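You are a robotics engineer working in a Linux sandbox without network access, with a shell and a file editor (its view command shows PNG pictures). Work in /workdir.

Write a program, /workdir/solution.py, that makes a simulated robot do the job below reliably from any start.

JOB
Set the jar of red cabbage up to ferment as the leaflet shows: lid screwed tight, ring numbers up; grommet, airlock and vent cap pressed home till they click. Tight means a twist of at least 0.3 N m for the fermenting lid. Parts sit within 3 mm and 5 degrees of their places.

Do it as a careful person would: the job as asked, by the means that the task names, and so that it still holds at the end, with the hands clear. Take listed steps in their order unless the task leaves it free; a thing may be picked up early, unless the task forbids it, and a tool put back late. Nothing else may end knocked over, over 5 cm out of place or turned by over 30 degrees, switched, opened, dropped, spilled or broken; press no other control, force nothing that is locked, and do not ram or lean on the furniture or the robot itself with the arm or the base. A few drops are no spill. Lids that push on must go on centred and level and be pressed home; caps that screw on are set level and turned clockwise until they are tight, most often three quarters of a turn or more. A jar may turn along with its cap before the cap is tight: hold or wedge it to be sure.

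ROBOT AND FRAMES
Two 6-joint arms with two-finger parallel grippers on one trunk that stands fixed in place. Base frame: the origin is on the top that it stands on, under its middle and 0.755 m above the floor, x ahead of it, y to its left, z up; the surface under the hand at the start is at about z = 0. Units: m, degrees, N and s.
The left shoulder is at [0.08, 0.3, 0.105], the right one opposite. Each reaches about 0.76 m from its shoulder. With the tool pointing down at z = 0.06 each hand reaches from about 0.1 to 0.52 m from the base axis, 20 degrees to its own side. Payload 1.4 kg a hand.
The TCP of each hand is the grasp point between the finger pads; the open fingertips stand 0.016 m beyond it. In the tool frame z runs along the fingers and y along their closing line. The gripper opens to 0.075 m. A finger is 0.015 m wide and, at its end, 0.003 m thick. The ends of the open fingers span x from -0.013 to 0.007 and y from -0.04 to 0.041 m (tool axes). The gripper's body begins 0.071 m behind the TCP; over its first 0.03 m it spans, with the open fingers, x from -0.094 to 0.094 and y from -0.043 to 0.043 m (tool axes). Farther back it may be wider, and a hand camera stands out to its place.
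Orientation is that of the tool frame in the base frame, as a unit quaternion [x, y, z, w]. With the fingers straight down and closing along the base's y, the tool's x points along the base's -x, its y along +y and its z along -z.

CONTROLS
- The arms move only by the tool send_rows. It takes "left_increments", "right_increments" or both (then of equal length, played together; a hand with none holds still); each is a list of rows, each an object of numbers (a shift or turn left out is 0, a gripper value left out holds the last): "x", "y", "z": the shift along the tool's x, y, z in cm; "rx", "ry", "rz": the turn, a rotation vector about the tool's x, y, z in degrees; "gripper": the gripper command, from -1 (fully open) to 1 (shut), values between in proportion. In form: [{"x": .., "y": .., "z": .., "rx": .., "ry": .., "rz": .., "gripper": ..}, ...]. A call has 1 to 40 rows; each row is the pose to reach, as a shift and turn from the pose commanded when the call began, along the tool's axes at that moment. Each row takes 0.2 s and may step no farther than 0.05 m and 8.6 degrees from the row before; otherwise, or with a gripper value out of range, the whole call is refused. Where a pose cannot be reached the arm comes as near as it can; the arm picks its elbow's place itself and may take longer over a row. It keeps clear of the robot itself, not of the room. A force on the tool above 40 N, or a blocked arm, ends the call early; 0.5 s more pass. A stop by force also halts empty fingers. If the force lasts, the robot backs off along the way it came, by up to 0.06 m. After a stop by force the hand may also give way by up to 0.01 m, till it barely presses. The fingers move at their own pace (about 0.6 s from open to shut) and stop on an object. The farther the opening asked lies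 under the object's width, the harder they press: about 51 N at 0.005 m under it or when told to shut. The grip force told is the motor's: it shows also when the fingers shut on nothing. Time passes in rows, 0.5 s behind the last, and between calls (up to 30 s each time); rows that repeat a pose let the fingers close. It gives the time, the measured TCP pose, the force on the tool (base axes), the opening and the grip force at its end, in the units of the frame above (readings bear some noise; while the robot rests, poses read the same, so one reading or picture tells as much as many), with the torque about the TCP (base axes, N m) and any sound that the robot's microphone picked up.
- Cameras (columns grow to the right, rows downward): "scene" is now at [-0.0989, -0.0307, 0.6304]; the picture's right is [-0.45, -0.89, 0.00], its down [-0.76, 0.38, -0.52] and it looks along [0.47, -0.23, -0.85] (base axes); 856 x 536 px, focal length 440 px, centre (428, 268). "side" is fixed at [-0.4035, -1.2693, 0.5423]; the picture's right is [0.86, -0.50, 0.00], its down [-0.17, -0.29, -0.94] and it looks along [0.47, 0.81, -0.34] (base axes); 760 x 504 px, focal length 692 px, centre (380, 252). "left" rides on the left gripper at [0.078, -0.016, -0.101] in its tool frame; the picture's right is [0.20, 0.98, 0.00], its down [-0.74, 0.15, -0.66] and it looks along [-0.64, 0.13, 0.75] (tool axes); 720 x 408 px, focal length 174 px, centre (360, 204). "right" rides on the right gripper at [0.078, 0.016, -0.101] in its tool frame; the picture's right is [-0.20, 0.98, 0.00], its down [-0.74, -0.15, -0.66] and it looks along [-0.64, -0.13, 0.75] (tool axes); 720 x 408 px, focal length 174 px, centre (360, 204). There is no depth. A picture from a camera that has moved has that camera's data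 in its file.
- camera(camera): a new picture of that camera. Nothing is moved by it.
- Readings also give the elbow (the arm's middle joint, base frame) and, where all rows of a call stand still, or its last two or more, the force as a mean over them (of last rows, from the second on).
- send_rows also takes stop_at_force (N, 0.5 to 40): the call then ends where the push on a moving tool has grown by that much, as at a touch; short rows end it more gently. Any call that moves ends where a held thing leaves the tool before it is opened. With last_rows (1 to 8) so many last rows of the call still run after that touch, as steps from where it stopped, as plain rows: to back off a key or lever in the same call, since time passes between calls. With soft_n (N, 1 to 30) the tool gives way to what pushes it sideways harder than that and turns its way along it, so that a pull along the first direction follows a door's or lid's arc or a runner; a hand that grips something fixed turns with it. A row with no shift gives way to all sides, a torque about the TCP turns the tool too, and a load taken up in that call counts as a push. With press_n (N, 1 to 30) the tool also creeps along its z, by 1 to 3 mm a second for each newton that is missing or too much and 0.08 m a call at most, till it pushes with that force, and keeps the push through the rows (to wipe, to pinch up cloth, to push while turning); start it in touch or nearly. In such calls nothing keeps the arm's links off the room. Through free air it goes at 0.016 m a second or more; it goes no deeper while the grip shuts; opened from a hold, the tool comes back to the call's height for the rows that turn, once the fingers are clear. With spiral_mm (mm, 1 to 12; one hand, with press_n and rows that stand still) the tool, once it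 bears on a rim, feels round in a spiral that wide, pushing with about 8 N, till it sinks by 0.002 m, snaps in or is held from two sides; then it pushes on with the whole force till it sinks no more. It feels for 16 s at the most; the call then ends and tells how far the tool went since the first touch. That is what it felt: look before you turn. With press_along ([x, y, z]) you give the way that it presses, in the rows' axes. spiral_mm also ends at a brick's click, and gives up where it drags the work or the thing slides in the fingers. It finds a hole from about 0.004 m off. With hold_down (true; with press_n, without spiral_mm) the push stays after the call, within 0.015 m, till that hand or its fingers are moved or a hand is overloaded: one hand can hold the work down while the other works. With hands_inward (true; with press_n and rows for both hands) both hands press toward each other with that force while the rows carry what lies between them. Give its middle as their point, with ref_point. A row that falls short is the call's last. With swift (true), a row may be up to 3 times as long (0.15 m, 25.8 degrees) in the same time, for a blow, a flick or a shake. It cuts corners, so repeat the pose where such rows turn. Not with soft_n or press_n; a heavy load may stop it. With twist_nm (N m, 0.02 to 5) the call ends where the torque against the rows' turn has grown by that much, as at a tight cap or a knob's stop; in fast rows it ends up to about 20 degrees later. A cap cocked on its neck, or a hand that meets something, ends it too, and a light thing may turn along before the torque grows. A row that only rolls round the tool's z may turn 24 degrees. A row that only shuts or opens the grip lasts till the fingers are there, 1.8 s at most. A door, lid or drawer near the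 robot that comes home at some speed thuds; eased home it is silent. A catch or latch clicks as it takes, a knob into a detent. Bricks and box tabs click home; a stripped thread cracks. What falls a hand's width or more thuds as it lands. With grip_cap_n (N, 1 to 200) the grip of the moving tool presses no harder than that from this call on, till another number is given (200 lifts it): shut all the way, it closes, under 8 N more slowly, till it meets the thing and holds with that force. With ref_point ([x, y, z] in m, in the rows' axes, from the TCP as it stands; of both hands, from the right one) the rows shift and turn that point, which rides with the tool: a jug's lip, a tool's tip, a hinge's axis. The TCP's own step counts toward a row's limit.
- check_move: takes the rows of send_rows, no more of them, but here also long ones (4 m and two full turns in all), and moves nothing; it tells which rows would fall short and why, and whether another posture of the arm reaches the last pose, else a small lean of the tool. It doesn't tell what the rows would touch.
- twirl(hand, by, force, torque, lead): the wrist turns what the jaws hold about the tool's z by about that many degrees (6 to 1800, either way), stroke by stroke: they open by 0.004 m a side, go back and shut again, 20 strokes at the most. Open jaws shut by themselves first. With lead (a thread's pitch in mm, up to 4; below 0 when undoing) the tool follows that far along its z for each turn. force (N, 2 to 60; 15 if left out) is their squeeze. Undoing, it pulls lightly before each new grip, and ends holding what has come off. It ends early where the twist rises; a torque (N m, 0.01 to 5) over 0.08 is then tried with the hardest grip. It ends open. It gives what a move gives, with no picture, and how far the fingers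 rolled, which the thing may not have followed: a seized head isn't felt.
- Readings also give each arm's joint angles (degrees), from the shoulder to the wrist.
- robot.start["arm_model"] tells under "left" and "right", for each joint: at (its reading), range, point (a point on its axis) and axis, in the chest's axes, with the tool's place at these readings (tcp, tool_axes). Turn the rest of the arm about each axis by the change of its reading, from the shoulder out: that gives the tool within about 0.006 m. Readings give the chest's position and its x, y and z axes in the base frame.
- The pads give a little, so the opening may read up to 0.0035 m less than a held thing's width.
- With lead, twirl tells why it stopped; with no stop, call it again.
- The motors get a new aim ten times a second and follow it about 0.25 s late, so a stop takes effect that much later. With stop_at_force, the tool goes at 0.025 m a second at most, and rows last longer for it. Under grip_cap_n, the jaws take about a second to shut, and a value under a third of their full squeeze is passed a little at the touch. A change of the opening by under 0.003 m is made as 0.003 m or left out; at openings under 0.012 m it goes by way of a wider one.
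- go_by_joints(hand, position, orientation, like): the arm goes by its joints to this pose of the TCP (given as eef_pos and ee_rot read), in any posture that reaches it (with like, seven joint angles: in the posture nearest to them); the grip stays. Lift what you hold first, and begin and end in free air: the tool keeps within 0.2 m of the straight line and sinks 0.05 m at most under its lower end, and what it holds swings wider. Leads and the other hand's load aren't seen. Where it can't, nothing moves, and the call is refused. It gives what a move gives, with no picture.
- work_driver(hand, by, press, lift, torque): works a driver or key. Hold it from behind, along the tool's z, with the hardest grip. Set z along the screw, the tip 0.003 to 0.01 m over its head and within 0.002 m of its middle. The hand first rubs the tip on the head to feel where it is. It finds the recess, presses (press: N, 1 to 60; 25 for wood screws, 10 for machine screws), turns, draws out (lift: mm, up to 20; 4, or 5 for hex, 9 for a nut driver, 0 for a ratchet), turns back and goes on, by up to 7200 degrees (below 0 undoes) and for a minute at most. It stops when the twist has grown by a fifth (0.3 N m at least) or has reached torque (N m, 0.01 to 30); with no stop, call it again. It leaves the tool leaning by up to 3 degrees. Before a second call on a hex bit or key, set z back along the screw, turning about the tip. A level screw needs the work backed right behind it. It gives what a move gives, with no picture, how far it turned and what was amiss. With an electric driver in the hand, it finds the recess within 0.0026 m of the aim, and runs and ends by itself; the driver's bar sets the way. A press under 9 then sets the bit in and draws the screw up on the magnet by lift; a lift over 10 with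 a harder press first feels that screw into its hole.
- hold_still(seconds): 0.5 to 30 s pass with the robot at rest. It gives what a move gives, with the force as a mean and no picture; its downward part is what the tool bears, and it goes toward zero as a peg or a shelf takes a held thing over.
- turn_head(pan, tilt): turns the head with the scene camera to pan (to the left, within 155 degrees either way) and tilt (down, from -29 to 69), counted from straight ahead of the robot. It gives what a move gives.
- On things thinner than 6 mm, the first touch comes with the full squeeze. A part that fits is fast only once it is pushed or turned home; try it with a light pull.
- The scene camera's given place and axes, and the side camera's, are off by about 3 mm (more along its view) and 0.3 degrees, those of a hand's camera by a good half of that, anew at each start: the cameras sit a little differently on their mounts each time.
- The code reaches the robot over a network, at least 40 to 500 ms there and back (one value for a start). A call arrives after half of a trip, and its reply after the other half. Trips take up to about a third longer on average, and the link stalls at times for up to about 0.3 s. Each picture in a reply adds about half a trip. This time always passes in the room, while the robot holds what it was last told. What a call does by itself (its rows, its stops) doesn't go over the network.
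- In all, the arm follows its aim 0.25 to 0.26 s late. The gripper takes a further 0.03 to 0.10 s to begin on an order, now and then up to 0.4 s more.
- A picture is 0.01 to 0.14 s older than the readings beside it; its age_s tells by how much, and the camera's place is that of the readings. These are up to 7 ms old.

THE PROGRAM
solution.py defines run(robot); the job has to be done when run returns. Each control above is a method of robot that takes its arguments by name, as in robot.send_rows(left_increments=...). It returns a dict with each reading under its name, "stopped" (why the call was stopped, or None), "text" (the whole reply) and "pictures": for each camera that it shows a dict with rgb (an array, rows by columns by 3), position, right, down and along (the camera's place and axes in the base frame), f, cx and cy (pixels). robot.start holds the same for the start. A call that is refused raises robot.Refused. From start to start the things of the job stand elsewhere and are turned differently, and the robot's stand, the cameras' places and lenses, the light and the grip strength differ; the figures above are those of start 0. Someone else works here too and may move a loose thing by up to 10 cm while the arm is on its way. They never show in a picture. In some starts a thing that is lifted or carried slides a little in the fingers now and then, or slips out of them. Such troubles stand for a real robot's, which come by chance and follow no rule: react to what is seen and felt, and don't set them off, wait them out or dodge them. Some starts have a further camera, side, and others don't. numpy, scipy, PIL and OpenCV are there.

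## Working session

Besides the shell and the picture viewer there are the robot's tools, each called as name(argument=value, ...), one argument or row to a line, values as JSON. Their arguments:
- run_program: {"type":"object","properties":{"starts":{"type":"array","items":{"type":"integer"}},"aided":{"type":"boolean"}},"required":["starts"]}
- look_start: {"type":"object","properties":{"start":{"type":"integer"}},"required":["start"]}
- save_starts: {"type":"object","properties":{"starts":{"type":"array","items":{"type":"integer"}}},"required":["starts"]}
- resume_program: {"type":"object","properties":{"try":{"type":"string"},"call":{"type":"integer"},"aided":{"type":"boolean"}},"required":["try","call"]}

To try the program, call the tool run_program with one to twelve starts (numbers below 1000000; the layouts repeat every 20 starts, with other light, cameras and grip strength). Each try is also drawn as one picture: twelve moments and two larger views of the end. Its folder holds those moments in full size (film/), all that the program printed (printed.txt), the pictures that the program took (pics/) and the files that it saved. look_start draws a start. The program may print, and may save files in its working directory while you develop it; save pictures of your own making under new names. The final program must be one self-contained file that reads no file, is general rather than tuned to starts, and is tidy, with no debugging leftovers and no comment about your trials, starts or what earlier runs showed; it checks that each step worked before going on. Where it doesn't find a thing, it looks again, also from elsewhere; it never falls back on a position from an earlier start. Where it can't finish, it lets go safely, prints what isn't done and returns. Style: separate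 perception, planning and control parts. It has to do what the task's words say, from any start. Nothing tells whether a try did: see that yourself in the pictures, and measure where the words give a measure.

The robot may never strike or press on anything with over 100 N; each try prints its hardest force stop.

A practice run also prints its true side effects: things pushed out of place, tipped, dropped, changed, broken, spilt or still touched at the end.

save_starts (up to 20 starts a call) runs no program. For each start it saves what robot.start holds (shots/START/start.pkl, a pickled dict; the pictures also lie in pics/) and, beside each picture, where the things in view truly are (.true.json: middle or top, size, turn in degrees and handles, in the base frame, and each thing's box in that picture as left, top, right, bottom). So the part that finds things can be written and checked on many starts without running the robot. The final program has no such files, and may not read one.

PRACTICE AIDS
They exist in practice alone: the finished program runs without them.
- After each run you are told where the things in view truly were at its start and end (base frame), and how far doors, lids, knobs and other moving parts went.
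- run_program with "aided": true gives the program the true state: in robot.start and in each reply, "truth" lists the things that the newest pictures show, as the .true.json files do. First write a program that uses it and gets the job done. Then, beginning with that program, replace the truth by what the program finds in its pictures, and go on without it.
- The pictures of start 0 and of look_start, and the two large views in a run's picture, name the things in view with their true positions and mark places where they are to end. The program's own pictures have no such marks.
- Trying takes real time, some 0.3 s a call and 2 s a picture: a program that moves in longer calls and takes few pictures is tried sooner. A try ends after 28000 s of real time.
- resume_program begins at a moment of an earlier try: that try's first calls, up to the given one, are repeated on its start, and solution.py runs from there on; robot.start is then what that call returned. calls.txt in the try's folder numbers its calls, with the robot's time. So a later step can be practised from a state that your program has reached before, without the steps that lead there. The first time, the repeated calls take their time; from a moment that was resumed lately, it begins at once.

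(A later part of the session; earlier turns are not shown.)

run_program(
  starts=[504,503,519,505,507,500,501,508,511,513,515,517],
)

```text
start 504: the program ran to its end; ended at 852 s after 508 calls; force stops 0; side effects: none; picture: runs/053_start504/film.png
truly, at the start (base frame, m): press plate middle [0.249, 0.131, 0.033], turned -105.0 degrees; stoneware weight middle [0.449, 0.099, 0.022], turned 23.0 degrees; day counter ring middle [0.309, -0.301, 0.012], turned 92.0 degrees; airlock float middle [0.401, -0.055, 0.026], turned 75.0 degrees; fermenting lid middle [0.256, 0.261, 0.037], turned -11.0 degrees; grommet middle [0.209, -0.225, 0.021], turned 174.0 degrees; airlock middle [0.415, 0.006, 0.028], turned 134.0 degrees; vent cap middle [0.354, -0.194, 0.018], turned 120.0 degrees; salt shaker middle [0.566, -0.511, 0.06], turned -123.0 degrees; jar of red cabbage middle [0.3, 0.03, 0.075], turned -90.0 degrees; serving turntable middle [0.645, -0.435, 0.022], turned to -0.0 degrees (shut 0.0, open 360.0); fermenting board middle [0.3, 0.03, 0.019], turned -90.0 degrees; candlestick middle [0.677, 0.407, 0.07], turned -111.0 degrees; dinner candle middle [0.677, 0.408, 0.238], turned 74.0 degrees; leaflet middle [0.665, 0.1, 0.133], turned -90.0 degrees; pepper shaker middle [0.609, -0.539, 0.06], turned -123.0 degrees
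truly, at the end (base frame, m): press plate middle [0.301, 0.03, 0.113], turned -97.0 degrees; stoneware weight middle [0.3, 0.03, 0.111], turned -20.0 degrees; day counter ring middle [0.299, 0.03, 0.165], turned -124.0 degrees; airlock float middle [0.3, 0.031, 0.212], turned 87.0 degrees; fermenting lid middle [0.3, 0.03, 0.146], turned 147.0 degrees; grommet middle [0.3, 0.03, 0.171], turned -158.0 degrees; airlock middle [0.3, 0.03, 0.203], turned -163.0 degrees; vent cap middle [0.3, 0.03, 0.239], turned 147.0 degrees; salt shaker middle [0.566, -0.511, 0.06], turned -123.0 degrees; pepper shaker middle [0.609, -0.539, 0.06], turned -123.0 degrees; jar of red cabbage middle [0.3, 0.03, 0.075], turned -92.0 degrees; dinner candle middle [0.677, 0.408, 0.238], turned 74.0 degrees; fermenting board middle [0.3, 0.03, 0.019], turned -90.0 degrees; serving turntable middle [0.645, -0.435, 0.022], turned to -0.0 degrees (shut 0.0, open 360.0)
truly, parts that move: serving turntable turns from 0 (shut) to 360 (open) degrees: -0 at the start, -0 to -0 on the way, -0 at the end

start 503: the program ran to its end; ended at 1058 s after 496 calls; force stops 0; side effects: none; picture: runs/053_start503/film.png
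truly, at the start (base frame, m): press plate middle [0.278, 0.068, 0.033], turned -64.0 degrees; stoneware weight middle [0.401, 0.103, 0.028], turned -86.0 degrees; day counter ring middle [0.184, -0.242, 0.017], turned -108.0 degrees; airlock float middle [0.324, -0.245, 0.026], turned -108.0 degrees; fermenting lid middle [0.199, 0.187, 0.037], turned -85.0 degrees; grommet middle [0.315, -0.173, 0.021], turned -90.0 degrees; airlock middle [0.413, -0.305, 0.028], turned -59.0 degrees; vent cap middle [0.346, -0.32, 0.018], turned 99.0 degrees; jar of red cabbage middle [0.3, -0.07, 0.075], turned -90.0 degrees; candlestick middle [0.645, 0.319, 0.07], turned -73.0 degrees; dinner candle middle [0.645, 0.32, 0.238], turned 111.0 degrees; fermenting board middle [0.3, -0.07, 0.019], turned -90.0 degrees; candlestick middle [0.649, 0.474, 0.07], turned -83.0 degrees; dinner candle middle [0.649, 0.475, 0.238], turned 101.0 degrees; leaflet middle [0.665, 0.0, 0.133], turned -90.0 degrees
truly, at the end (base frame, m): press plate middle [0.3, -0.069, 0.113], turned -58.0 degrees; stoneware weight middle [0.301, -0.068, 0.111], turned -111.0 degrees; day counter ring middle [0.301, -0.07, 0.164], turned 12.0 degrees; airlock float middle [0.3, -0.07, 0.212], turned -98.0 degrees; fermenting lid middle [0.3, -0.07, 0.146], turned 128.0 degrees; grommet middle [0.3, -0.07, 0.171], turned -153.0 degrees; airlock middle [0.3, -0.07, 0.203], turned 179.0 degrees; vent cap middle [0.3, -0.07, 0.239], turned 151.0 degrees; jar of red cabbage middle [0.3, -0.07, 0.075], turned -95.0 degrees; fermenting board middle [0.3, -0.07, 0.019], turned -90.0 degrees; dinner candle middle [0.649, 0.475, 0.238], turned 101.0 degrees; dinner candle middle [0.645, 0.32, 0.238], turned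 111.0 degrees; candlestick middle [0.649, 0.474, 0.07], turned -83.0 degrees; candlestick middle [0.645, 0.319, 0.07], turned -73.0 degrees
truly, parts that move: serving turntable turns from 0 (shut) to 360 (open) degrees: -0 at the start, -0 to -0 on the way, -0 at the end

start 519: the program ran to its end; ended at 749 s after 464 calls; force stops 0; side effects: none; picture: runs/053_start519/film.png
truly, at the start (base frame, m): press plate middle [0.138, 0.196, 0.033], turned -178.0 degrees; stoneware weight middle [0.269, 0.087, 0.028], turned -64.0 degrees; day counter ring middle [0.351, -0.123, 0.017], turned 90.0 degrees; airlock float middle [0.383, -0.058, 0.014], turned 93.0 degrees; fermenting lid middle [0.25, 0.225, 0.037], turned -90.0 degrees; grommet middle [0.159, -0.256, 0.021], turned 77.0 degrees; airlock middle [0.343, -0.304, 0.028], turned -14.0 degrees; vent cap middle [0.224, -0.343, 0.013], turned -175.0 degrees; candlestick middle [0.631, 0.366, 0.07], turned -107.0 degrees; dinner candle middle [0.631, 0.367, 0.238], turned 78.0 degrees; jar of red cabbage middle [0.25, -0.02, 0.075], turned -90.0 degrees; leaflet middle [0.615, 0.05, 0.133], turned -90.0 degrees; serving turntable middle [0.591, -0.541, 0.022], turned to -0.0 degrees (shut 0.0, open 360.0); fermenting board middle [0.25, -0.02, 0.019], turned -90.0 degrees; candlestick middle [0.655, 0.513, 0.07], turned -88.0 degrees; dinner candle middle [0.654, 0.515, 0.238], turned 96.0 degrees
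truly, at the end (base frame, m): press plate middle [0.25, -0.02, 0.113], turned 103.0 degrees; stoneware weight middle [0.25, -0.02, 0.111], turned -35.0 degrees; day counter ring middle [0.25, -0.02, 0.164], turned 101.0 degrees; airlock float middle [0.25, -0.019, 0.212], turned 70.0 degrees; fermenting lid middle [0.25, -0.02, 0.146], turned 146.0 degrees; grommet middle [0.25, -0.02, 0.171], turned 135.0 degrees; airlock middle [0.25, -0.02, 0.203], turned 165.0 degrees; vent cap middle [0.25, -0.02, 0.239], turned -30.0 degrees; dinner candle middle [0.631, 0.367, 0.238], turned 78.0 degrees; serving turntable middle [0.591, -0.541, 0.022], turned to -0.0 degrees (shut 0.0, open 360.0); jar of red cabbage middle [0.25, -0.02, 0.075], turned -95.0 degrees; dinner candle middle [0.654, 0.515, 0.238], turned 96.0 degrees; candlestick middle [0.631, 0.366, 0.07], turned -107.0 degrees; salt shaker middle [0.569, -0.649, 0.06], turned -89.0 degrees; fermenting board middle [0.25, -0.02, 0.019], turned -90.0 degrees
truly, parts that move: serving turntable turns from 0 (shut) to 360 (open) degrees: -0 at the start, -0 to -0 on the way, -0 at the end

start 505: the program ran to its end; ended at 980 s after 566 calls; force stops 0; side effects: none; picture: runs/053_start505/film.png
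truly, at the start (base frame, m): press plate middle [0.196, 0.001, 0.033], turned -179.0 degrees; stoneware weight middle [0.386, 0.029, 0.028], turned -73.0 degrees; day counter ring middle [0.394, -0.088, 0.017], turned 97.0 degrees; airlock float middle [0.436, -0.2, 0.014], turned 12.0 degrees; fermenting lid middle [0.255, 0.192, 0.037], turned -103.0 degrees; grommet middle [0.161, -0.135, 0.009], turned -174.0 degrees; airlock middle [0.327, -0.25, 0.028], turned 39.0 degrees; vent cap middle [0.266, -0.298, 0.018], turned 178.0 degrees; jar of red cabbage middle [0.3, -0.07, 0.075], turned -90.0 degrees; fermenting board middle [0.3, -0.07, 0.019], turned -90.0 degrees; candlestick middle [0.675, 0.345, 0.07], turned -96.0 degrees; dinner candle middle [0.675, 0.346, 0.238], turned 88.0 degrees; candlestick middle [0.691, 0.472, 0.07], turned -82.0 degrees; dinner candle middle [0.69, 0.474, 0.238], turned 102.0 degrees; leaflet middle [0.665, 0.0, 0.133], turned -90.0 degrees; serving turntable middle [0.653, -0.59, 0.022], turned to -0.0 degrees (shut 0.0, open 360.0)
truly, at the end (base frame, m): press plate middle [0.3, -0.07, 0.113], turned 175.0 degrees; stoneware weight middle [0.301, -0.07, 0.111], turned -88.0 degrees; day counter ring middle [0.3, -0.07, 0.165], turned 92.0 degrees; airlock float middle [0.301, -0.07, 0.212], turned 53.0 degrees; fermenting lid middle [0.3, -0.07, 0.146], turned 112.0 degrees; grommet middle [0.3, -0.07, 0.171], turned -128.0 degrees; airlock middle [0.3, -0.07, 0.203], turned -64.0 degrees; vent cap middle [0.3, -0.07, 0.239], turned -92.0 degrees; jar of red cabbage middle [0.3, -0.07, 0.075], turned -93.0 degrees; fermenting board middle [0.3, -0.07, 0.019], turned -90.0 degrees; dinner candle middle [0.675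, 0.346, 0.238], turned 88.0 degrees; dinner candle middle [0.69, 0.474, 0.238], turned 102.0 degrees
truly, parts that move: serving turntable turns from 0 (shut) to 360 (open) degrees: -0 at the start, -0 to -0 on the way, -0 at the end

start 507: the program ran to its end; ended at 818 s after 503 calls; force stops 0; side effects: none; picture: runs/053_start507/film.png
truly, at the start (base frame, m): press plate middle [0.245, 0.065, 0.033], turned -90.0 degrees; stoneware weight middle [0.429, -0.016, 0.025], turned -123.0 degrees; day counter ring middle [0.171, -0.194, 0.014], turned 113.0 degrees; airlock float middle [0.312, -0.266, 0.026], turned -111.0 degrees; fermenting lid middle [0.233, 0.179, 0.037], turned -66.0 degrees; grommet middle [0.186, -0.127, 0.021], turned 5.0 degrees; airlock middle [0.483, -0.216, 0.016], turned -20.0 degrees; vent cap middle [0.395, -0.104, 0.018], turned -15.0 degrees; jar of red cabbage middle [0.3, -0.07, 0.075], turned -90.0 degrees; dinner candle middle [0.649, 0.305, 0.238], turned 66.0 degrees; candlestick middle [0.649, 0.304, 0.07], turned -118.0 degrees; fermenting board middle [0.3, -0.07, 0.019], turned -90.0 degrees; serving turntable middle [0.65, -0.512, 0.022], turned to -0.0 degrees (shut 0.0, open 360.0); dinner candle middle [0.7, 0.489, 0.238], turned 98.0 degrees; candlestick middle [0.701, 0.488, 0.07], turned -86.0 degrees; leaflet middle [0.665, 0.0, 0.133], turned -90.0 degrees
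truly, at the end (base frame, m): press plate middle [0.301, -0.07, 0.113], turned -113.0 degrees; stoneware weight middle [0.302, -0.071, 0.111], turned -168.0 degrees; day counter ring middle [0.3, -0.07, 0.164], turned 36.0 degrees; airlock float middle [0.299, -0.07, 0.212], turned -77.0 degrees; fermenting lid middle [0.3, -0.07, 0.146], turned 136.0 degrees; grommet middle [0.3, -0.07, 0.171], turned 14.0 degrees; airlock middle [0.3, -0.07, 0.203], turned 20.0 degrees; vent cap middle [0.3, -0.07, 0.239], turned -87.0 degrees; jar of red cabbage middle [0.3, -0.07, 0.075], turned -95.0 degrees; fermenting board middle [0.3, -0.07, 0.019], turned -90.0 degrees; dinner candle middle [0.649, 0.305, 0.238], turned 66.0 degrees
truly, parts that move: serving turntable turns from 0 (shut) to 360 (open) degrees: -0 at the start, -0 to -0 on the way, -0 at the end

start 500: the program ran to its end; ended at 881 s after 444 calls; force stops 0; side effects: none; picture: runs/053_start500/film.png
truly, at the start (base frame, m): press plate middle [0.163, 0.039, 0.029], turned 141.0 degrees; stoneware weight middle [0.359, -0.071, 0.028], turned 69.0 degrees; day counter ring middle [0.288, -0.486, 0.015], turned 140.0 degrees; airlock float middle [0.201, -0.357, 0.026], turned -103.0 degrees; fermenting lid middle [0.305, 0.135, 0.037], turned -39.0 degrees; grommet middle [0.221, -0.143, 0.021], turned 6.0 degrees; airlock middle [0.246, -0.627, 0.016], turned -76.0 degrees; vent cap middle [0.426, -0.2, 0.015], turned -26.0 degrees; jar of red cabbage middle [0.3, -0.17, 0.075], turned -90.0 degrees; fermenting board middle [0.3, -0.17, 0.019], turned -90.0 degrees; candlestick middle [0.648, 0.203, 0.07], turned -88.0 degrees; dinner candle middle [0.647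, 0.204, 0.238], turned 97.0 degrees; candlestick middle [0.685, 0.363, 0.07], turned -95.0 degrees; dinner candle middle [0.684, 0.365, 0.238], turned 89.0 degrees; leaflet middle [0.665, -0.1, 0.133], turned -90.0 degrees; serving turntable middle [0.58, -0.618, 0.022], turned to -0.0 degrees (shut 0.0, open 360.0)
truly, at the end (base frame, m): press plate middle [0.299, -0.171, 0.113], turned 20.0 degrees; stoneware weight middle [0.3, -0.171, 0.111], turned 129.0 degrees; day counter ring middle [0.3, -0.17, 0.164], turned -123.0 degrees; airlock float middle [0.298, -0.17, 0.212], turned 12.0 degrees; fermenting lid middle [0.3, -0.17, 0.146], turned 165.0 degrees; grommet middle [0.3, -0.17, 0.171], turned 40.0 degrees; airlock middle [0.3, -0.17, 0.203], turned -4.0 degrees; vent cap middle [0.3, -0.17, 0.239], turned -18.0 degrees; jar of red cabbage middle [0.3, -0.17, 0.075], turned -94.0 degrees; fermenting board middle [0.3, -0.17, 0.019], turned -90.0 degrees; serving turntable middle [0.58, -0.618, 0.022], turned to -0.0 degrees (shut 0.0, open 360.0); dinner candle middle [0.684, 0.365, 0.238], turned 89.0 degrees
truly, parts that move: serving turntable turns from 0 (shut) to 360 (open) degrees: -0 at the start, -0 to -0 on the way, -0 at the end

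start 501: the program ran to its end; ended at 709 s after 411 calls; force stops 0; side effects: none; picture: runs/053_start501/film.png
truly, at the start (base frame, m): press plate middle [0.199, 0.048, 0.033], turned -81.0 degrees; stoneware weight middle [0.404, 0.101, 0.028], turned 124.0 degrees; day counter ring middle [0.297, -0.27, 0.017], turned 18.0 degrees; airlock float middle [0.201, -0.288, 0.026], turned 96.0 degrees; fermenting lid middle [0.232, 0.204, 0.037], turned 37.0 degrees; grommet middle [0.286, -0.198, 0.021], turned -130.0 degrees; airlock middle [0.4, -0.219, 0.028], turned -162.0 degrees; vent cap middle [0.214, -0.349, 0.018], turned 71.0 degrees; jar of red cabbage middle [0.3, -0.07, 0.075], turned -90.0 degrees; fermenting board middle [0.3, -0.07, 0.019], turned -90.0 degrees; candlestick middle [0.693, 0.319, 0.07], turned -79.0 degrees; dinner candle middle [0.693, 0.32, 0.238], turned 105.0 degrees; candlestick middle [0.678, 0.48, 0.07], turned -92.0 degrees; dinner candle middle [0.678, 0.482, 0.238], turned 93.0 degrees; leaflet middle [0.665, 0.0, 0.133], turned -90.0 degrees; serving turntable middle [0.644, -0.636, 0.022], turned to -0.0 degrees (shut 0.0, open 360.0)
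truly, at the end (base frame, m): press plate middle [0.301, -0.07, 0.113], turned -111.0 degrees; stoneware weight middle [0.301, -0.07, 0.111], turned 87.0 degrees; day counter ring middle [0.301, -0.07, 0.164], turned 49.0 degrees; airlock float middle [0.301, -0.069, 0.212], turned 110.0 degrees; fermenting lid middle [0.3, -0.07, 0.146], turned -119.0 degrees; grommet middle [0.3, -0.07, 0.171], turned -98.0 degrees; airlock middle [0.3, -0.07, 0.203], turned -180.0 degrees; vent cap middle [0.3, -0.07, 0.239], turned -169.0 degrees; jar of red cabbage middle [0.3, -0.07, 0.075], turned -93.0 degrees; fermenting board middle [0.3, -0.07, 0.019], turned -90.0 degrees; dinner candle middle [0.678, 0.482, 0.238], turned 93.0 degrees
truly, parts that move: serving turntable turns from 0 (shut) to 360 (open) degrees: -0 at the start, -0 to -0 on the way, -0 at the end

start 508: the program ran to its end; ended at 725 s after 474 calls; force stops 0; side effects: none; picture: runs/053_start508/film.png
truly, at the start (base frame, m): press plate middle [0.172, 0.162, 0.031], turned -137.0 degrees; stoneware weight middle [0.436, 0.004, 0.024], turned 69.0 degrees; day counter ring middle [0.304, -0.181, 0.017], turned 87.0 degrees; airlock float middle [0.236, -0.297, 0.026], turned -118.0 degrees; fermenting lid middle [0.295, 0.222, 0.037], turned -167.0 degrees; grommet middle [0.38, -0.135, 0.021], turned -121.0 degrees; airlock middle [0.254, 0.03, 0.028], turned 161.0 degrees; vent cap middle [0.381, -0.368, 0.018], turned 59.0 degrees; jar of red cabbage middle [0.3, -0.07, 0.075], turned -90.0 degrees; fermenting board middle [0.3, -0.07, 0.019], turned -90.0 degrees; candlestick middle [0.691, 0.287, 0.07], turned -75.0 degrees; dinner candle middle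 [0.69, 0.288, 0.238], turned 110.0 degrees; candlestick middle [0.663, 0.463, 0.07], turned -95.0 degrees; dinner candle middle [0.663, 0.464, 0.238], turned 90.0 degrees; leaflet middle [0.665, 0.0, 0.133], turned -90.0 degrees; serving turntable middle [0.662, -0.591, 0.022], turned to -0.0 degrees (shut 0.0, open 360.0)
truly, at the end (base frame, m): press plate middle [0.3, -0.07, 0.113], turned 127.0 degrees; stoneware weight middle [0.299, -0.071, 0.111], turned 62.0 degrees; day counter ring middle [0.3, -0.069, 0.164], turned 123.0 degrees; airlock float middle [0.299, -0.07, 0.212], turned -91.0 degrees; fermenting lid middle [0.3, -0.07, 0.146], turned 24.0 degrees; grommet middle [0.3, -0.07, 0.171], turned 155.0 degrees; airlock middle [0.3, -0.07, 0.203], turned -91.0 degrees; vent cap middle [0.3, -0.07, 0.239], turned 135.0 degrees; jar of red cabbage middle [0.3, -0.07, 0.075], turned -93.0 degrees; fermenting board middle [0.3, -0.07, 0.019], turned -90.0 degrees; dinner candle middle [0.663, 0.464, 0.238], turned 90.0 degrees
truly, parts that move: serving turntable turns from 0 (shut) to 360 (open) degrees: -0 at the start, -0 to -0 on the way, -0 at the end

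start 511: the program ran to its end; ended at 872 s after 508 calls; force stops 0; side effects: none; picture: runs/053_start511/film.png
truly, at the start (base frame, m): press plate middle [0.15, 0.141, 0.033], turned -177.0 degrees; stoneware weight middle [0.385, 0.067, 0.024], turned 161.0 degrees; day counter ring middle [0.376, -0.2, 0.015], turned 75.0 degrees; airlock float middle [0.148, -0.365, 0.026], turned -86.0 degrees; fermenting lid middle [0.25, 0.175, 0.037], turned -90.0 degrees; grommet middle [0.306, -0.242, 0.021], turned -66.0 degrees; airlock middle [0.329, -0.474, 0.016], turned 117.0 degrees; vent cap middle [0.387, -0.324, 0.012], turned -20.0 degrees; candlestick middle [0.596, 0.314, 0.07], turned -115.0 degrees; dinner candle middle [0.597, 0.315, 0.238], turned 70.0 degrees; jar of red cabbage middle [0.25, -0.07, 0.075], turned -90.0 degrees; fermenting board middle [0.25, -0.07, 0.019], turned -90.0 degrees; candlestick middle [0.647, 0.462, 0.07], turned -95.0 degrees; dinner candle middle [0.647, 0.464, 0.238], turned 89.0 degrees; leaflet middle [0.615, 0.0, 0.133], turned -90.0 degrees; serving turntable middle [0.602, -0.625, 0.022], turned to -0.0 degrees (shut 0.0, open 360.0)
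truly, at the end (base frame, m): press plate middle [0.25, -0.07, 0.113], turned 151.0 degrees; stoneware weight middle [0.25, -0.07, 0.111], turned 112.0 degrees; day counter ring middle [0.25, -0.07, 0.164], turned 103.0 degrees; airlock float middle [0.251, -0.069, 0.212], turned 128.0 degrees; fermenting lid middle [0.25, -0.07, 0.146], turned 129.0 degrees; grommet middle [0.25, -0.07, 0.171], turned -56.0 degrees; airlock middle [0.25, -0.07, 0.203], turned -107.0 degrees; vent cap middle [0.25, -0.07, 0.239], turned 29.0 degrees; dinner candle middle [0.597, 0.315, 0.238], turned 70.0 degrees; jar of red cabbage middle [0.25, -0.07, 0.075], turned -94.0 degrees; fermenting board middle [0.25, -0.07, 0.019], turned -90.0 degrees; candlestick middle [0.596, 0.314, 0.07], turned -115.0 degrees; dinner candle middle [0.647, 0.464, 0.238], turned 89.0 degrees; candlestick middle [0.647, 0.462, 0.07], turned -95.0 degrees
truly, parts that move: serving turntable turns from 0 (shut) to 360 (open) degrees: -0 at the start, -0 to -0 on the way, -0 at the end

start 513: the program ran to its end; ended at 745 s after 434 calls; force stops 0; side effects: none; picture: runs/053_start513/film.png
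truly, at the start (base frame, m): press plate middle [0.184, 0.167, 0.033], turned 11.0 degrees; stoneware weight middle [0.411, 0.105, 0.028], turned 88.0 degrees; day counter ring middle [0.424, -0.322, 0.016], turned 41.0 degrees; airlock float middle [0.321, -0.319, 0.026], turned 51.0 degrees; fermenting lid middle [0.221, 0.063, 0.037], turned -10.0 degrees; grommet middle [0.371, -0.244, 0.021], turned 129.0 degrees; airlock middle [0.444, -0.258, 0.019], turned -90.0 degrees; vent cap middle [0.341, -0.386, 0.015], turned -32.0 degrees; jar of red cabbage middle [0.3, -0.07, 0.075], turned -90.0 degrees; candlestick middle [0.65, 0.319, 0.07], turned -125.0 degrees; dinner candle middle [0.65, 0.32, 0.238], turned 60.0 degrees; fermenting board middle [0.3, -0.07, 0.019], turned -90.0 degrees; candlestick middle [0.638, 0.48, 0.07], turned -96.0 degrees; dinner candle middle [0.638, 0.481, 0.238], turned 89.0 degrees; leaflet middle [0.665, 0.0, 0.133], turned -90.0 degrees; serving turntable middle [0.644, -0.623, 0.022], turned to -0.0 degrees (shut 0.0, open 360.0)
truly, at the end (base frame, m): press plate middle [0.3, -0.069, 0.113], turned -33.0 degrees; stoneware weight middle [0.3, -0.07, 0.111], turned 55.0 degrees; day counter ring middle [0.301, -0.069, 0.164], turned 64.0 degrees; airlock float middle [0.301, -0.069, 0.212], turned 98.0 degrees; fermenting lid middle [0.3, -0.07, 0.146], turned -157.0 degrees; grommet middle [0.3, -0.07, 0.171], turned 148.0 degrees; airlock middle [0.3, -0.07, 0.203], turned -89.0 degrees; vent cap middle [0.3, -0.07, 0.239], turned 76.0 degrees; jar of red cabbage middle [0.3, -0.07, 0.075], turned -95.0 degrees; dinner candle middle [0.638, 0.481, 0.238], turned 89.0 degrees; fermenting board middle [0.3, -0.07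, 0.019], turned -90.0 degrees; dinner candle middle [0.65, 0.32, 0.238], turned 60.0 degrees; candlestick middle [0.638, 0.48, 0.07], turned -96.0 degrees; candlestick middle [0.65, 0.319, 0.07], turned -125.0 degrees
truly, parts that move: serving turntable turns from 0 (shut) to 360 (open) degrees: -0 at the start, -0 to -0 on the way, -0 at the end

start 515: the program ran to its end; ended at 904 s after 500 calls; force stops 0; side effects: none; picture: runs/053_start515/film.png
truly, at the start (base frame, m): press plate middle [0.182, 0.165, 0.033], turned -31.0 degrees; stoneware weight middle [0.388, 0.041, 0.028], turned 89.0 degrees; day counter ring middle [0.402, -0.117, 0.017], turned -9.0 degrees; airlock float middle [0.359, -0.294, 0.026], turned 113.0 degrees; fermenting lid middle [0.308, 0.234, 0.037], turned -66.0 degrees; grommet middle [0.365, -0.244, 0.021], turned -7.0 degrees; airlock middle [0.257, -0.219, 0.028], turned 175.0 degrees; vent cap middle [0.265, -0.404, 0.006], turned 62.0 degrees; jar of red cabbage middle [0.3, -0.07, 0.075], turned -90.0 degrees; candlestick middle [0.642, 0.295, 0.07], turned -63.0 degrees; dinner candle middle [0.641, 0.296, 0.238], turned 121.0 degrees; fermenting board middle [0.3, -0.07, 0.019], turned -90.0 degrees; candlestick middle [0.645, 0.461, 0.07], turned -93.0 degrees; dinner candle middle [0.645, 0.462, 0.238], turned 91.0 degrees; serving turntable middle [0.638, -0.537, 0.022], turned to -0.0 degrees (shut 0.0, open 360.0); leaflet middle [0.665, 0.0, 0.133], turned -90.0 degrees
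truly, at the end (base frame, m): press plate middle [0.299, -0.069, 0.113], turned -65.0 degrees; stoneware weight middle [0.299, -0.069, 0.111], turned 107.0 degrees; day counter ring middle [0.3, -0.07, 0.165], turned -41.0 degrees; airlock float middle [0.3, -0.069, 0.212], turned 151.0 degrees; fermenting lid middle [0.3, -0.07, 0.146], turned 123.0 degrees; grommet middle [0.3, -0.07, 0.171], turned 40.0 degrees; airlock middle [0.3, -0.07, 0.203], turned -150.0 degrees; vent cap middle [0.3, -0.07, 0.239], turned -169.0 degrees; jar of red cabbage middle [0.3, -0.07, 0.075], turned -92.0 degrees; dinner candle middle [0.645, 0.462, 0.238], turned 91.0 degrees; fermenting board middle [0.3, -0.07, 0.019], turned -90.0 degrees; dinner candle middle [0.641, 0.296, 0.238], turned 121.0 degrees; candlestick middle [0.645, 0.461, 0.07], turned -93.0 degrees; candlestick middle [0.642, 0.295, 0.07], turned -63.0 degrees; serving turntable middle [0.638, -0.537, 0.022], turned to -0.0 degrees (shut 0.0, open 360.0)
truly, parts that move: serving turntable turns from 0 (shut) to 360 (open) degrees: -0 at the start, -0 to -0 on the way, -0 at the end

start 517: the program ran to its end; ended at 823 s after 457 calls; force stops 0; side effects: none; picture: runs/053_start517/film.png
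truly, at the start (base frame, m): press plate middle [0.194, 0.181, 0.033], turned 12.0 degrees; stoneware weight middle [0.427, 0.179, 0.026], turned 158.0 degrees; day counter ring middle [0.275, -0.18, 0.017], turned 48.0 degrees; airlock float middle [0.363, -0.118, 0.026], turned 180.0 degrees; fermenting lid middle [0.306, 0.284, 0.037], turned 113.0 degrees; grommet middle [0.254, -0.31, 0.021], turned -100.0 degrees; airlock middle [0.443, -0.11, 0.02], turned -79.0 degrees; vent cap middle [0.181, -0.137, 0.018], turned 113.0 degrees; candlestick middle [0.658, 0.373, 0.07], turned -80.0 degrees; dinner candle middle [0.657, 0.374, 0.238], turned 104.0 degrees; jar of red cabbage middle [0.3, -0.02, 0.075], turned -90.0 degrees; fermenting board middle [0.3, -0.02, 0.019], turned -90.0 degrees; leaflet middle [0.665, 0.05, 0.133], turned -90.0 degrees; candlestick middle [0.656, 0.533, 0.07], turned -93.0 degrees; dinner candle middle [0.656, 0.534, 0.238], turned 92.0 degrees; serving turntable middle [0.671, -0.519, 0.022], turned to -0.0 degrees (shut 0.0, open 360.0)
truly, at the end (base frame, m): press plate middle [0.3, -0.019, 0.113], turned -20.0 degrees; stoneware weight middle [0.3, -0.02, 0.111], turned 109.0 degrees; day counter ring middle [0.3, -0.02, 0.164], turned 61.0 degrees; airlock float middle [0.301, -0.019, 0.212], turned 160.0 degrees; fermenting lid middle [0.3, -0.02, 0.146], turned -71.0 degrees; grommet middle [0.3, -0.02, 0.171], turned -101.0 degrees; airlock middle [0.3, -0.02, 0.203], turned -70.0 degrees; vent cap middle [0.3, -0.02, 0.239], turned 133.0 degrees; dinner candle middle [0.657, 0.374, 0.238], turned 104.0 degrees; dinner candle middle [0.656, 0.534, 0.238], turned 92.0 degrees; jar of red cabbage middle [0.3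, -0.02, 0.075], turned -95.0 degrees; candlestick middle [0.658, 0.373, 0.07], turned -80.0 degrees; fermenting board middle [0.3, -0.02, 0.019], turned -90.0 degrees
truly, parts that move: serving turntable turns from 0 (shut) to 360 (open) degrees: -0 at the start, -0 to -0 on the way, -0 at the end
```

```bash
cd /workdir; export OMP_NUM_THREADS=1 OPENBLAS_NUM_THREADS=1; cat dev/ends.py; cat dev/steps.py; wc -c runs/053_*/printed.txt; head -5 runs/053_start504/calls.txt; for d in runs/053_*; do echo "$(basename $d) snaps $(grep -c -i snap $d/calls.txt) pops $(grep -c -i pop $d/calls.txt) thud $(grep -c -i thud $d/calls.txt)"; done
```

```text
"""montage of the finished jars of a batch: python3 dev/ends.py NNN start:x,y ..."""
import sys,glob,json,cv2,numpy as np
run=sys.argv[1]; rows=[]
def crop(f,c,r,size):
    j=json.load(open(f[:-4]+'.json')); R=np.array([j['right'],j['down'],j['along']]); eye=np.array(j['position'])
    z=c-eye; d=np.linalg.norm(z); z/=d; x=np.cross(z,[0,0,1]); x/=np.linalg.norm(x); y=np.cross(z,x)
    K=np.array([[j['f'],0,j['cx']],[0,j['f'],j['cy']],[0,0,1]]); k=np.array([[size/2/r*d,0,size/2],[0,size/2/r*d,size/2],[0,0,1]])
    H=K@R@np.c_[x,y,z]@np.linalg.inv(k)
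    return cv2.warpPerspective(cv2.imread(f),H,(size,size),flags=cv2.INTER_CUBIC|cv2.WARP_INVERSE_MAP)
for a in sys.argv[2:]:
    s,xy=a.split(':'); c=np.r_[[float(v) for v in xy.split(',')],.185]
    fs=sorted(glob.glob(f'/workdir/runs/{run}_start{s}/pics/*.png'))[-2:]
    ims=[crop(f,c,.075,250) for f in fs]; cv2.putText(ims[0],s,(4,18),0,.6,(0,255,255),2); rows.append(np.hstack(ims))
rows+=[np.zeros_like(rows[0])]*(-len(rows)%3)
cv2.imwrite(f'/workdir/v/ends{run}.png',np.vstack([np.hstack(rows[i:i+3]) for i in range(0,len(rows),3)]))
"""frames of several films side by side: python3 dev/steps.py NNN start ..."""
import sys,glob,cv2,numpy as np
rows=[]
for s in sys.argv[2:]:
    fs=sorted(glob.glob(f'/workdir/runs/{sys.argv[1]}_start{s}/film/*.png')); ims=[]
    for f in fs:
        im=cv2.imread(f); h,w=im.shape[:2]; im=cv2.resize(im[int(.12*h):int(.8*h),int(.2*w):int(.82*w)],(266,182),interpolation=cv2.INTER_AREA)
        cv2.putText(im,s+' '+f.split('_')[-1][:-4],(3,14),0,.45,(0,255,255),1); ims.append(im)
    rows+=[np.hstack(ims[:6]),np.hstack(ims[6:12])]
cv2.imwrite('/workdir/v/steps.png',np.vstack(rows))
0 runs/053_start500/printed.txt
0 runs/053_start501/printed.txt
0 runs/053_start503/printed.txt
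0 runs/053_start504/printed.txt
0 runs/053_start505/printed.txt
0 runs/053_start507/printed.txt
0 runs/053_start508/printed.txt
0 runs/053_start511/printed.txt
0 runs/053_start513/printed.txt
0 runs/053_start515/printed.txt
0 runs/053_start517/printed.txt
0 runs/053_start519/printed.txt
0 total
1 1.9 s go_by_joints
2 3.1 s go_by_joints
3 5.6 s send_rows
4 8.1 s send_rows
5 8.2 s camera
053_start500 snaps 0 pops 0 thud 0
053_start501 snaps 0 pops 0 thud 0
053_start503 snaps 0 pops 0 thud 0
053_start504 snaps 0 pops 0 thud 0
053_start505 snaps 0 pops 0 thud 0
053_start507 snaps 0 pops 0 thud 0
053_start508 snaps 0 pops 0 thud 0
053_start511 snaps 0 pops 0 thud 0
053_start513 snaps 0 pops 0 thud 0
053_start515 snaps 0 pops 0 thud 0
053_start517 snaps 0 pops 0 thud 0
053_start519 snaps 0 pops 0 thud 0
```

```bash
cd /workdir; export OMP_NUM_THREADS=1 OPENBLAS_NUM_THREADS=1; python3 dev/ends.py 053 504:0.3,0.03 503:0.3,-0.07 519:0.25,-0.02 505:0.3,-0.07 507:0.3,-0.07 500:0.3,-0.17 501:0.3,-0.07 508:0.3,-0.07 511:0.25,-0.07 513:0.3,-0.07 515:0.3,-0.07 517:0.3,-0.02; ls -la v/ends053.png
```

```text
-rw-r--r-- 1 agent agent 1924141 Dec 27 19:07 v/ends053.png
```

View /workdir/v/ends053.png

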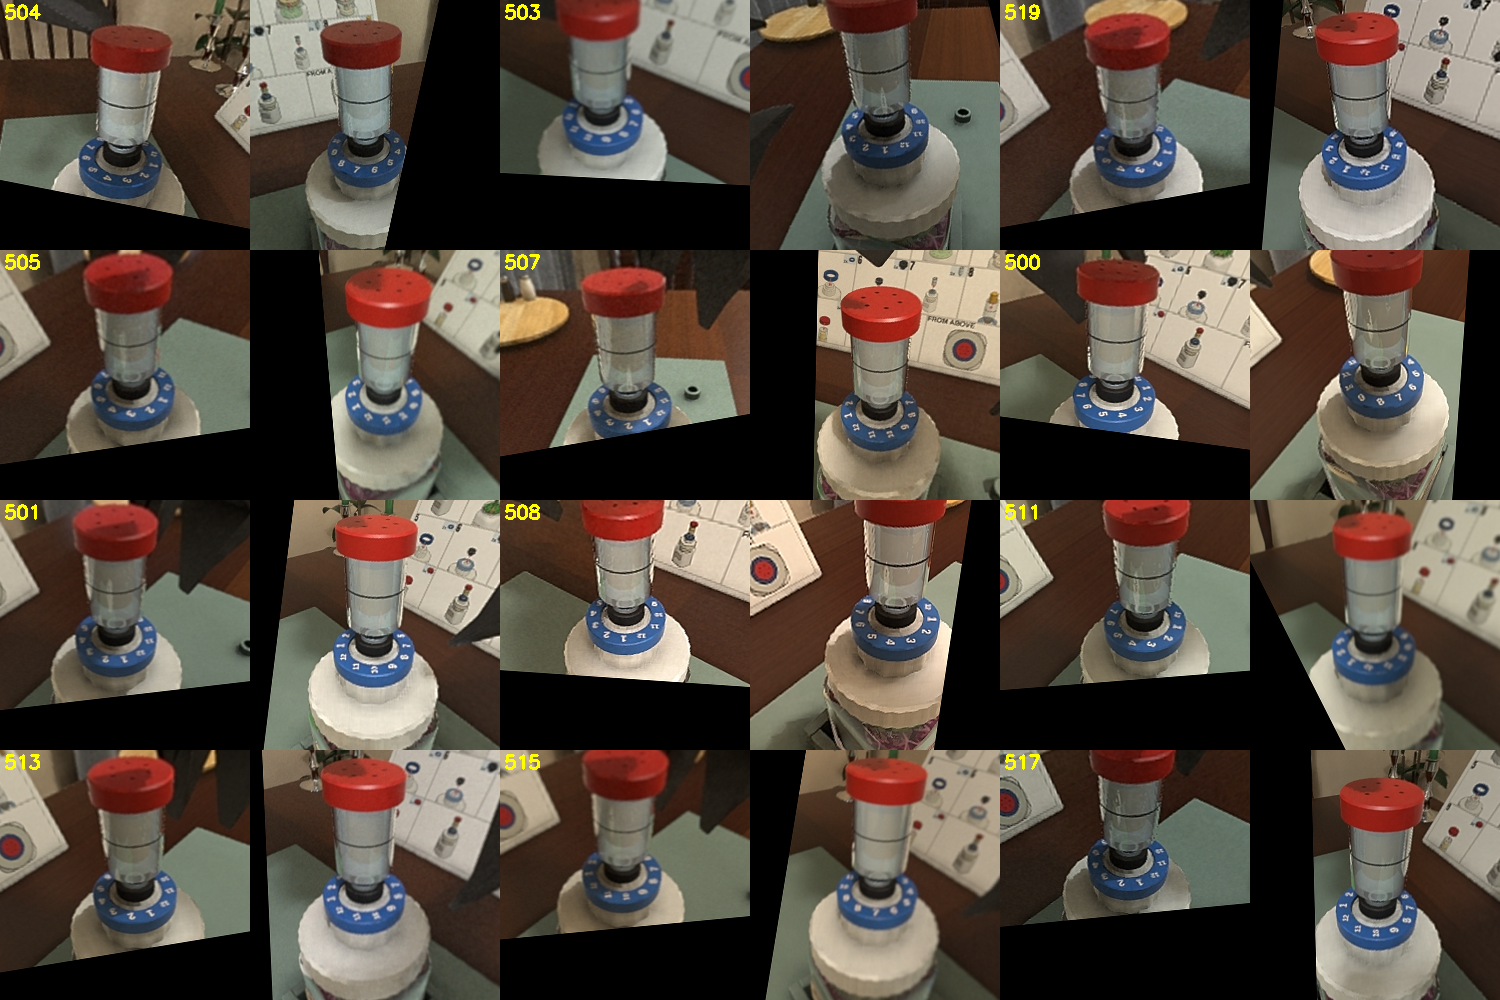

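```bash
cd /workdir; export OMP_NUM_THREADS=1 OPENBLAS_NUM_THREADS=1; cat > dev/t101.py <<'EOF'
"""grip counts and step times from calls.txt"""
import sys,glob
for d in sorted(glob.glob('/workdir/runs/%s_*'%sys.argv[1])):
    L=open(d+'/calls.txt').read().strip().split('\n')
    print(d.split('/')[-1],len(L),'jumps',[l.split()[0] for l in L if 'go_by_joints' in l],'pics',sum('camera' in l for l in L))
EOF
python3 dev/t101.py 053; python3 dev/steps.py 053 505 504 511 503; grep -n "#" solution.py | grep -v "^[0-9]*:# ===" ; grep -nE "open\(|import |print\(" solution.py; sed -n 1,30p solution.py
```

```text
053_start500 444 jumps ['1', '2'] pics 135
053_start501 411 jumps ['1', '2'] pics 127
053_start503 496 jumps ['1', '2'] pics 154
053_start504 508 jumps ['1', '2'] pics 167
053_start505 566 jumps ['1', '2', '261'] pics 175
053_start507 503 jumps ['1', '2'] pics 153
053_start508 474 jumps ['1', '2'] pics 139
053_start511 508 jumps ['1', '2'] pics 161
053_start513 434 jumps ['1', '2'] pics 134
053_start515 500 jumps ['1', '2', '73', '292'] pics 159
053_start517 457 jumps ['1', '2', '329'] pics 137
053_start519 464 jumps ['1', '2'] pics 138
21:# Geometry
175:# Models: the board and what is fixed to it
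224:# Models: the parts
429:    #    part    base     finish   width tips          crown leans             squeeze entry seat  bore   play
450:# Models: the robot
458:# One finger in the tool frame, with its pad on y = 0 (mm).
463:HEEL = Block.box((-95, -50), (0, 25), (-72, -49))  # Only the finger on the tool's +y side has one.
470:PEDESTAL = Block.box((-47, 47), (-102, 102), (-105, -47))  # Under the foot of an arm.
691:# Perception: pictures and where they were taken from
957:# Perception: finding and measuring the parts
960:SWELL = 0.5  # Pixels by which blur and shading may make a whole outline look wider or narrower.
961:ALOFT = 70 * MM  # A part whose middle is higher than this lies in or on the jar, or is held.
1420:# Planning
1433:ROOMY, CRAMPED = (0.5 * MM, 2.5 * DEG), (-2 * MM, 1.2 * DEG)  # The least gap to things and angle to joint limits.
1956:# Control
2158:# The job
2172:THREAD = 6 * MM  # How far the lid sinks while it is screwed on.
2180:SNAGS = (Trouble, ArithmeticError, LookupError, ValueError, cv2.error)  # A fit or a plan can also break down.
9:import copy
10:import functools
11:import itertools
13:import cv2
14:import numpy as np
15:from scipy.linalg import block_diag
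16:from scipy.sparse.csgraph import dijkstra
17:from scipy.spatial import ConvexHull
18:from scipy.spatial.transform import Rotation
2992:            print(f"The {self.part.name} is in its place and was pressed hard, but no click was heard.")
3045:        print(f"Not done: {', '.join(step.part.name for step in to_do)} ({trouble})")
3050:        print(f"The hands are not clear: {trouble}")
"""Sets a jar of red cabbage up to ferment, in the order of its leaflet.

The file has five parts: geometry, models (of the things and the robot), perception, planning
and control. The job itself is put together from them at the end.

Lengths are in metres and angles in radians, except in tables marked mm. The world frame has its
origin on the table under the middle of the board, x across the board and z up.
"""
import copy
import functools
import itertools

import cv2
import numpy as np
from scipy.linalg import block_diag
from scipy.sparse.csgraph import dijkstra
from scipy.spatial import ConvexHull
from scipy.spatial.transform import Rotation

# ======================================================================================
# Geometry
# ======================================================================================

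MM = 1e-3
DEG = np.pi / 180
UP = np.array([0.0, 0.0, 1.0])
X, Y, Z = 0, 1, 2
TURNS = np.arange(72) * 5 * DEG
```

View /workdir/v/steps.png

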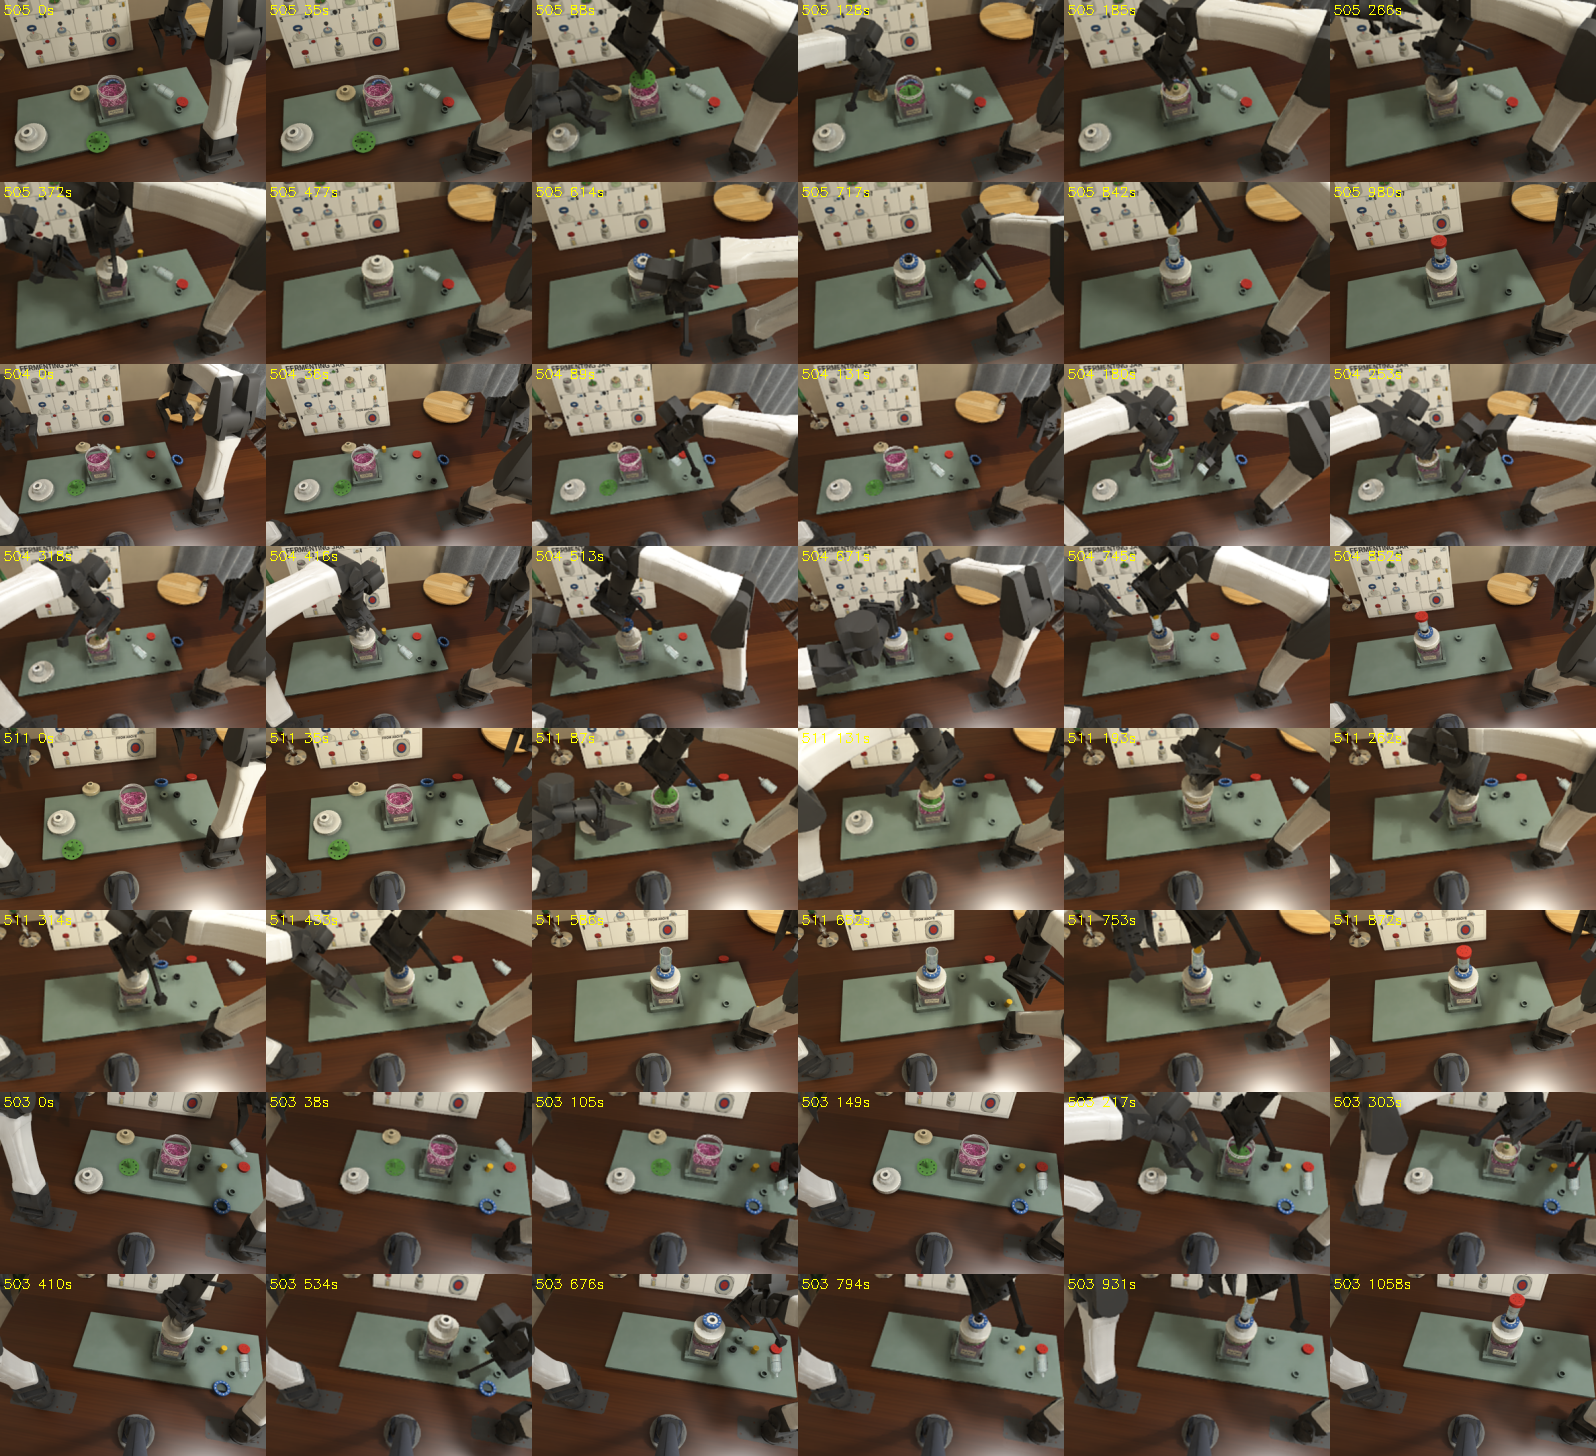

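```bash
cd /workdir; export OMP_NUM_THREADS=1 OPENBLAS_NUM_THREADS=1; cat > dev/t102.py <<'EOF'
"""pictures around interrupted moves: python3 dev/t102.py NNN start:call ..."""
import sys,glob,cv2,numpy as np
rows=[]
for a in sys.argv[2:]:
    s,c=a.split(':'); c=int(c); d=f'/workdir/runs/{sys.argv[1]}_start{s}'
    L=[l.split() for l in open(d+'/calls.txt').read().strip().split('\n')]
    print(s,' '.join(f'{l[0]}:{l[1]}:{l[3][:3]}' for l in L[c-14:c+8]))
    n=sum(l[3]=='camera' for l in L[:c]); fs=sorted(f for f in glob.glob(d+'/pics/*.png') if not f.split('/')[-1].startswith('000'))
    ims=[]
    for f in fs[max(n-3,0):n+3]:
        im=cv2.imread(f); im=im if 'scene' in f else im[::-1,::-1]
        h,w=im.shape[:2]; im=cv2.resize(im[:,int(.15*w):int(.85*w)],(310,250),interpolation=cv2.INTER_AREA)
        cv2.putText(im,s+' '+f.split('/')[-1][:-4],(3,14),0,.45,(0,255,255),1); ims.append(im)
    rows.append(np.hstack(ims))
cv2.imwrite('/workdir/v/jumps.png',np.vstack(rows))
EOF
python3 dev/t102.py 053 505:261 515:73 515:292 517:329; ls runs/053_start505/pics | head -12
```

```text
505 248:416.1:sen 249:416.2:cam 250:418.7:sen 251:418.8:cam 252:420.9:sen 253:421.0:cam 254:422.4:sen 255:423.3:sen 256:424.2:sen 257:425.0:sen 258:427.3:sen 259:429.2:sen 260:430.5:sen 261:431.3:go_ 262:437.0:sen 263:442.3:sen 264:442.4:cam 265:447.6:sen 266:452.1:sen 267:452.2:cam 268:452.4:cam 269:461.4:sen
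515 60:118.5:sen 61:120.0:sen 62:123.8:sen 63:123.9:cam 64:126.3:sen 65:126.5:cam 66:128.7:sen 67:128.8:cam 68:131.7:sen 69:133.6:sen 70:135.9:sen 71:137.8:sen 72:139.1:sen 73:140.0:go_ 74:144.3:sen 75:152.2:sen 76:152.3:cam 77:160.0:sen 78:164.5:sen 79:164.7:cam 80:165.0:cam 81:172.7:sen
515 279:487.5:cam 280:492.6:sen 281:494.1:sen 282:498.1:sen 283:498.3:cam 284:500.9:sen 285:501.1:cam 286:503.1:sen 287:503.3:cam 288:504.6:sen 289:507.3:sen 290:510.7:sen 291:512.0:sen 292:512.9:go_ 293:516.8:sen 294:521.1:sen 295:521.3:cam 296:525.3:sen 297:530.1:sen 298:530.3:cam 299:530.6:cam 300:539.3:sen
517 316:583.3:cam 317:583.7:cam 318:585.9:sen 319:587.5:sen 320:589.2:sen 321:589.5:cam 322:589.9:cam 323:592.1:sen 324:594.4:sen 325:595.8:sen 326:597.3:sen 327:599.5:sen 328:601.5:sen 329:602.5:go_ 330:607.9:sen 331:611.7:sen 332:613.3:sen 333:618.9:sen 334:623.2:sen 335:624.8:sen 336:625.1:cam 337:625.5:cam
000_left.json
000_left.png
000_right.json
000_right.png
000_scene.json
000_scene.png
000_side.json
000_side.png
006_left.json
006_left.png
009_left.json
009_left.png
```

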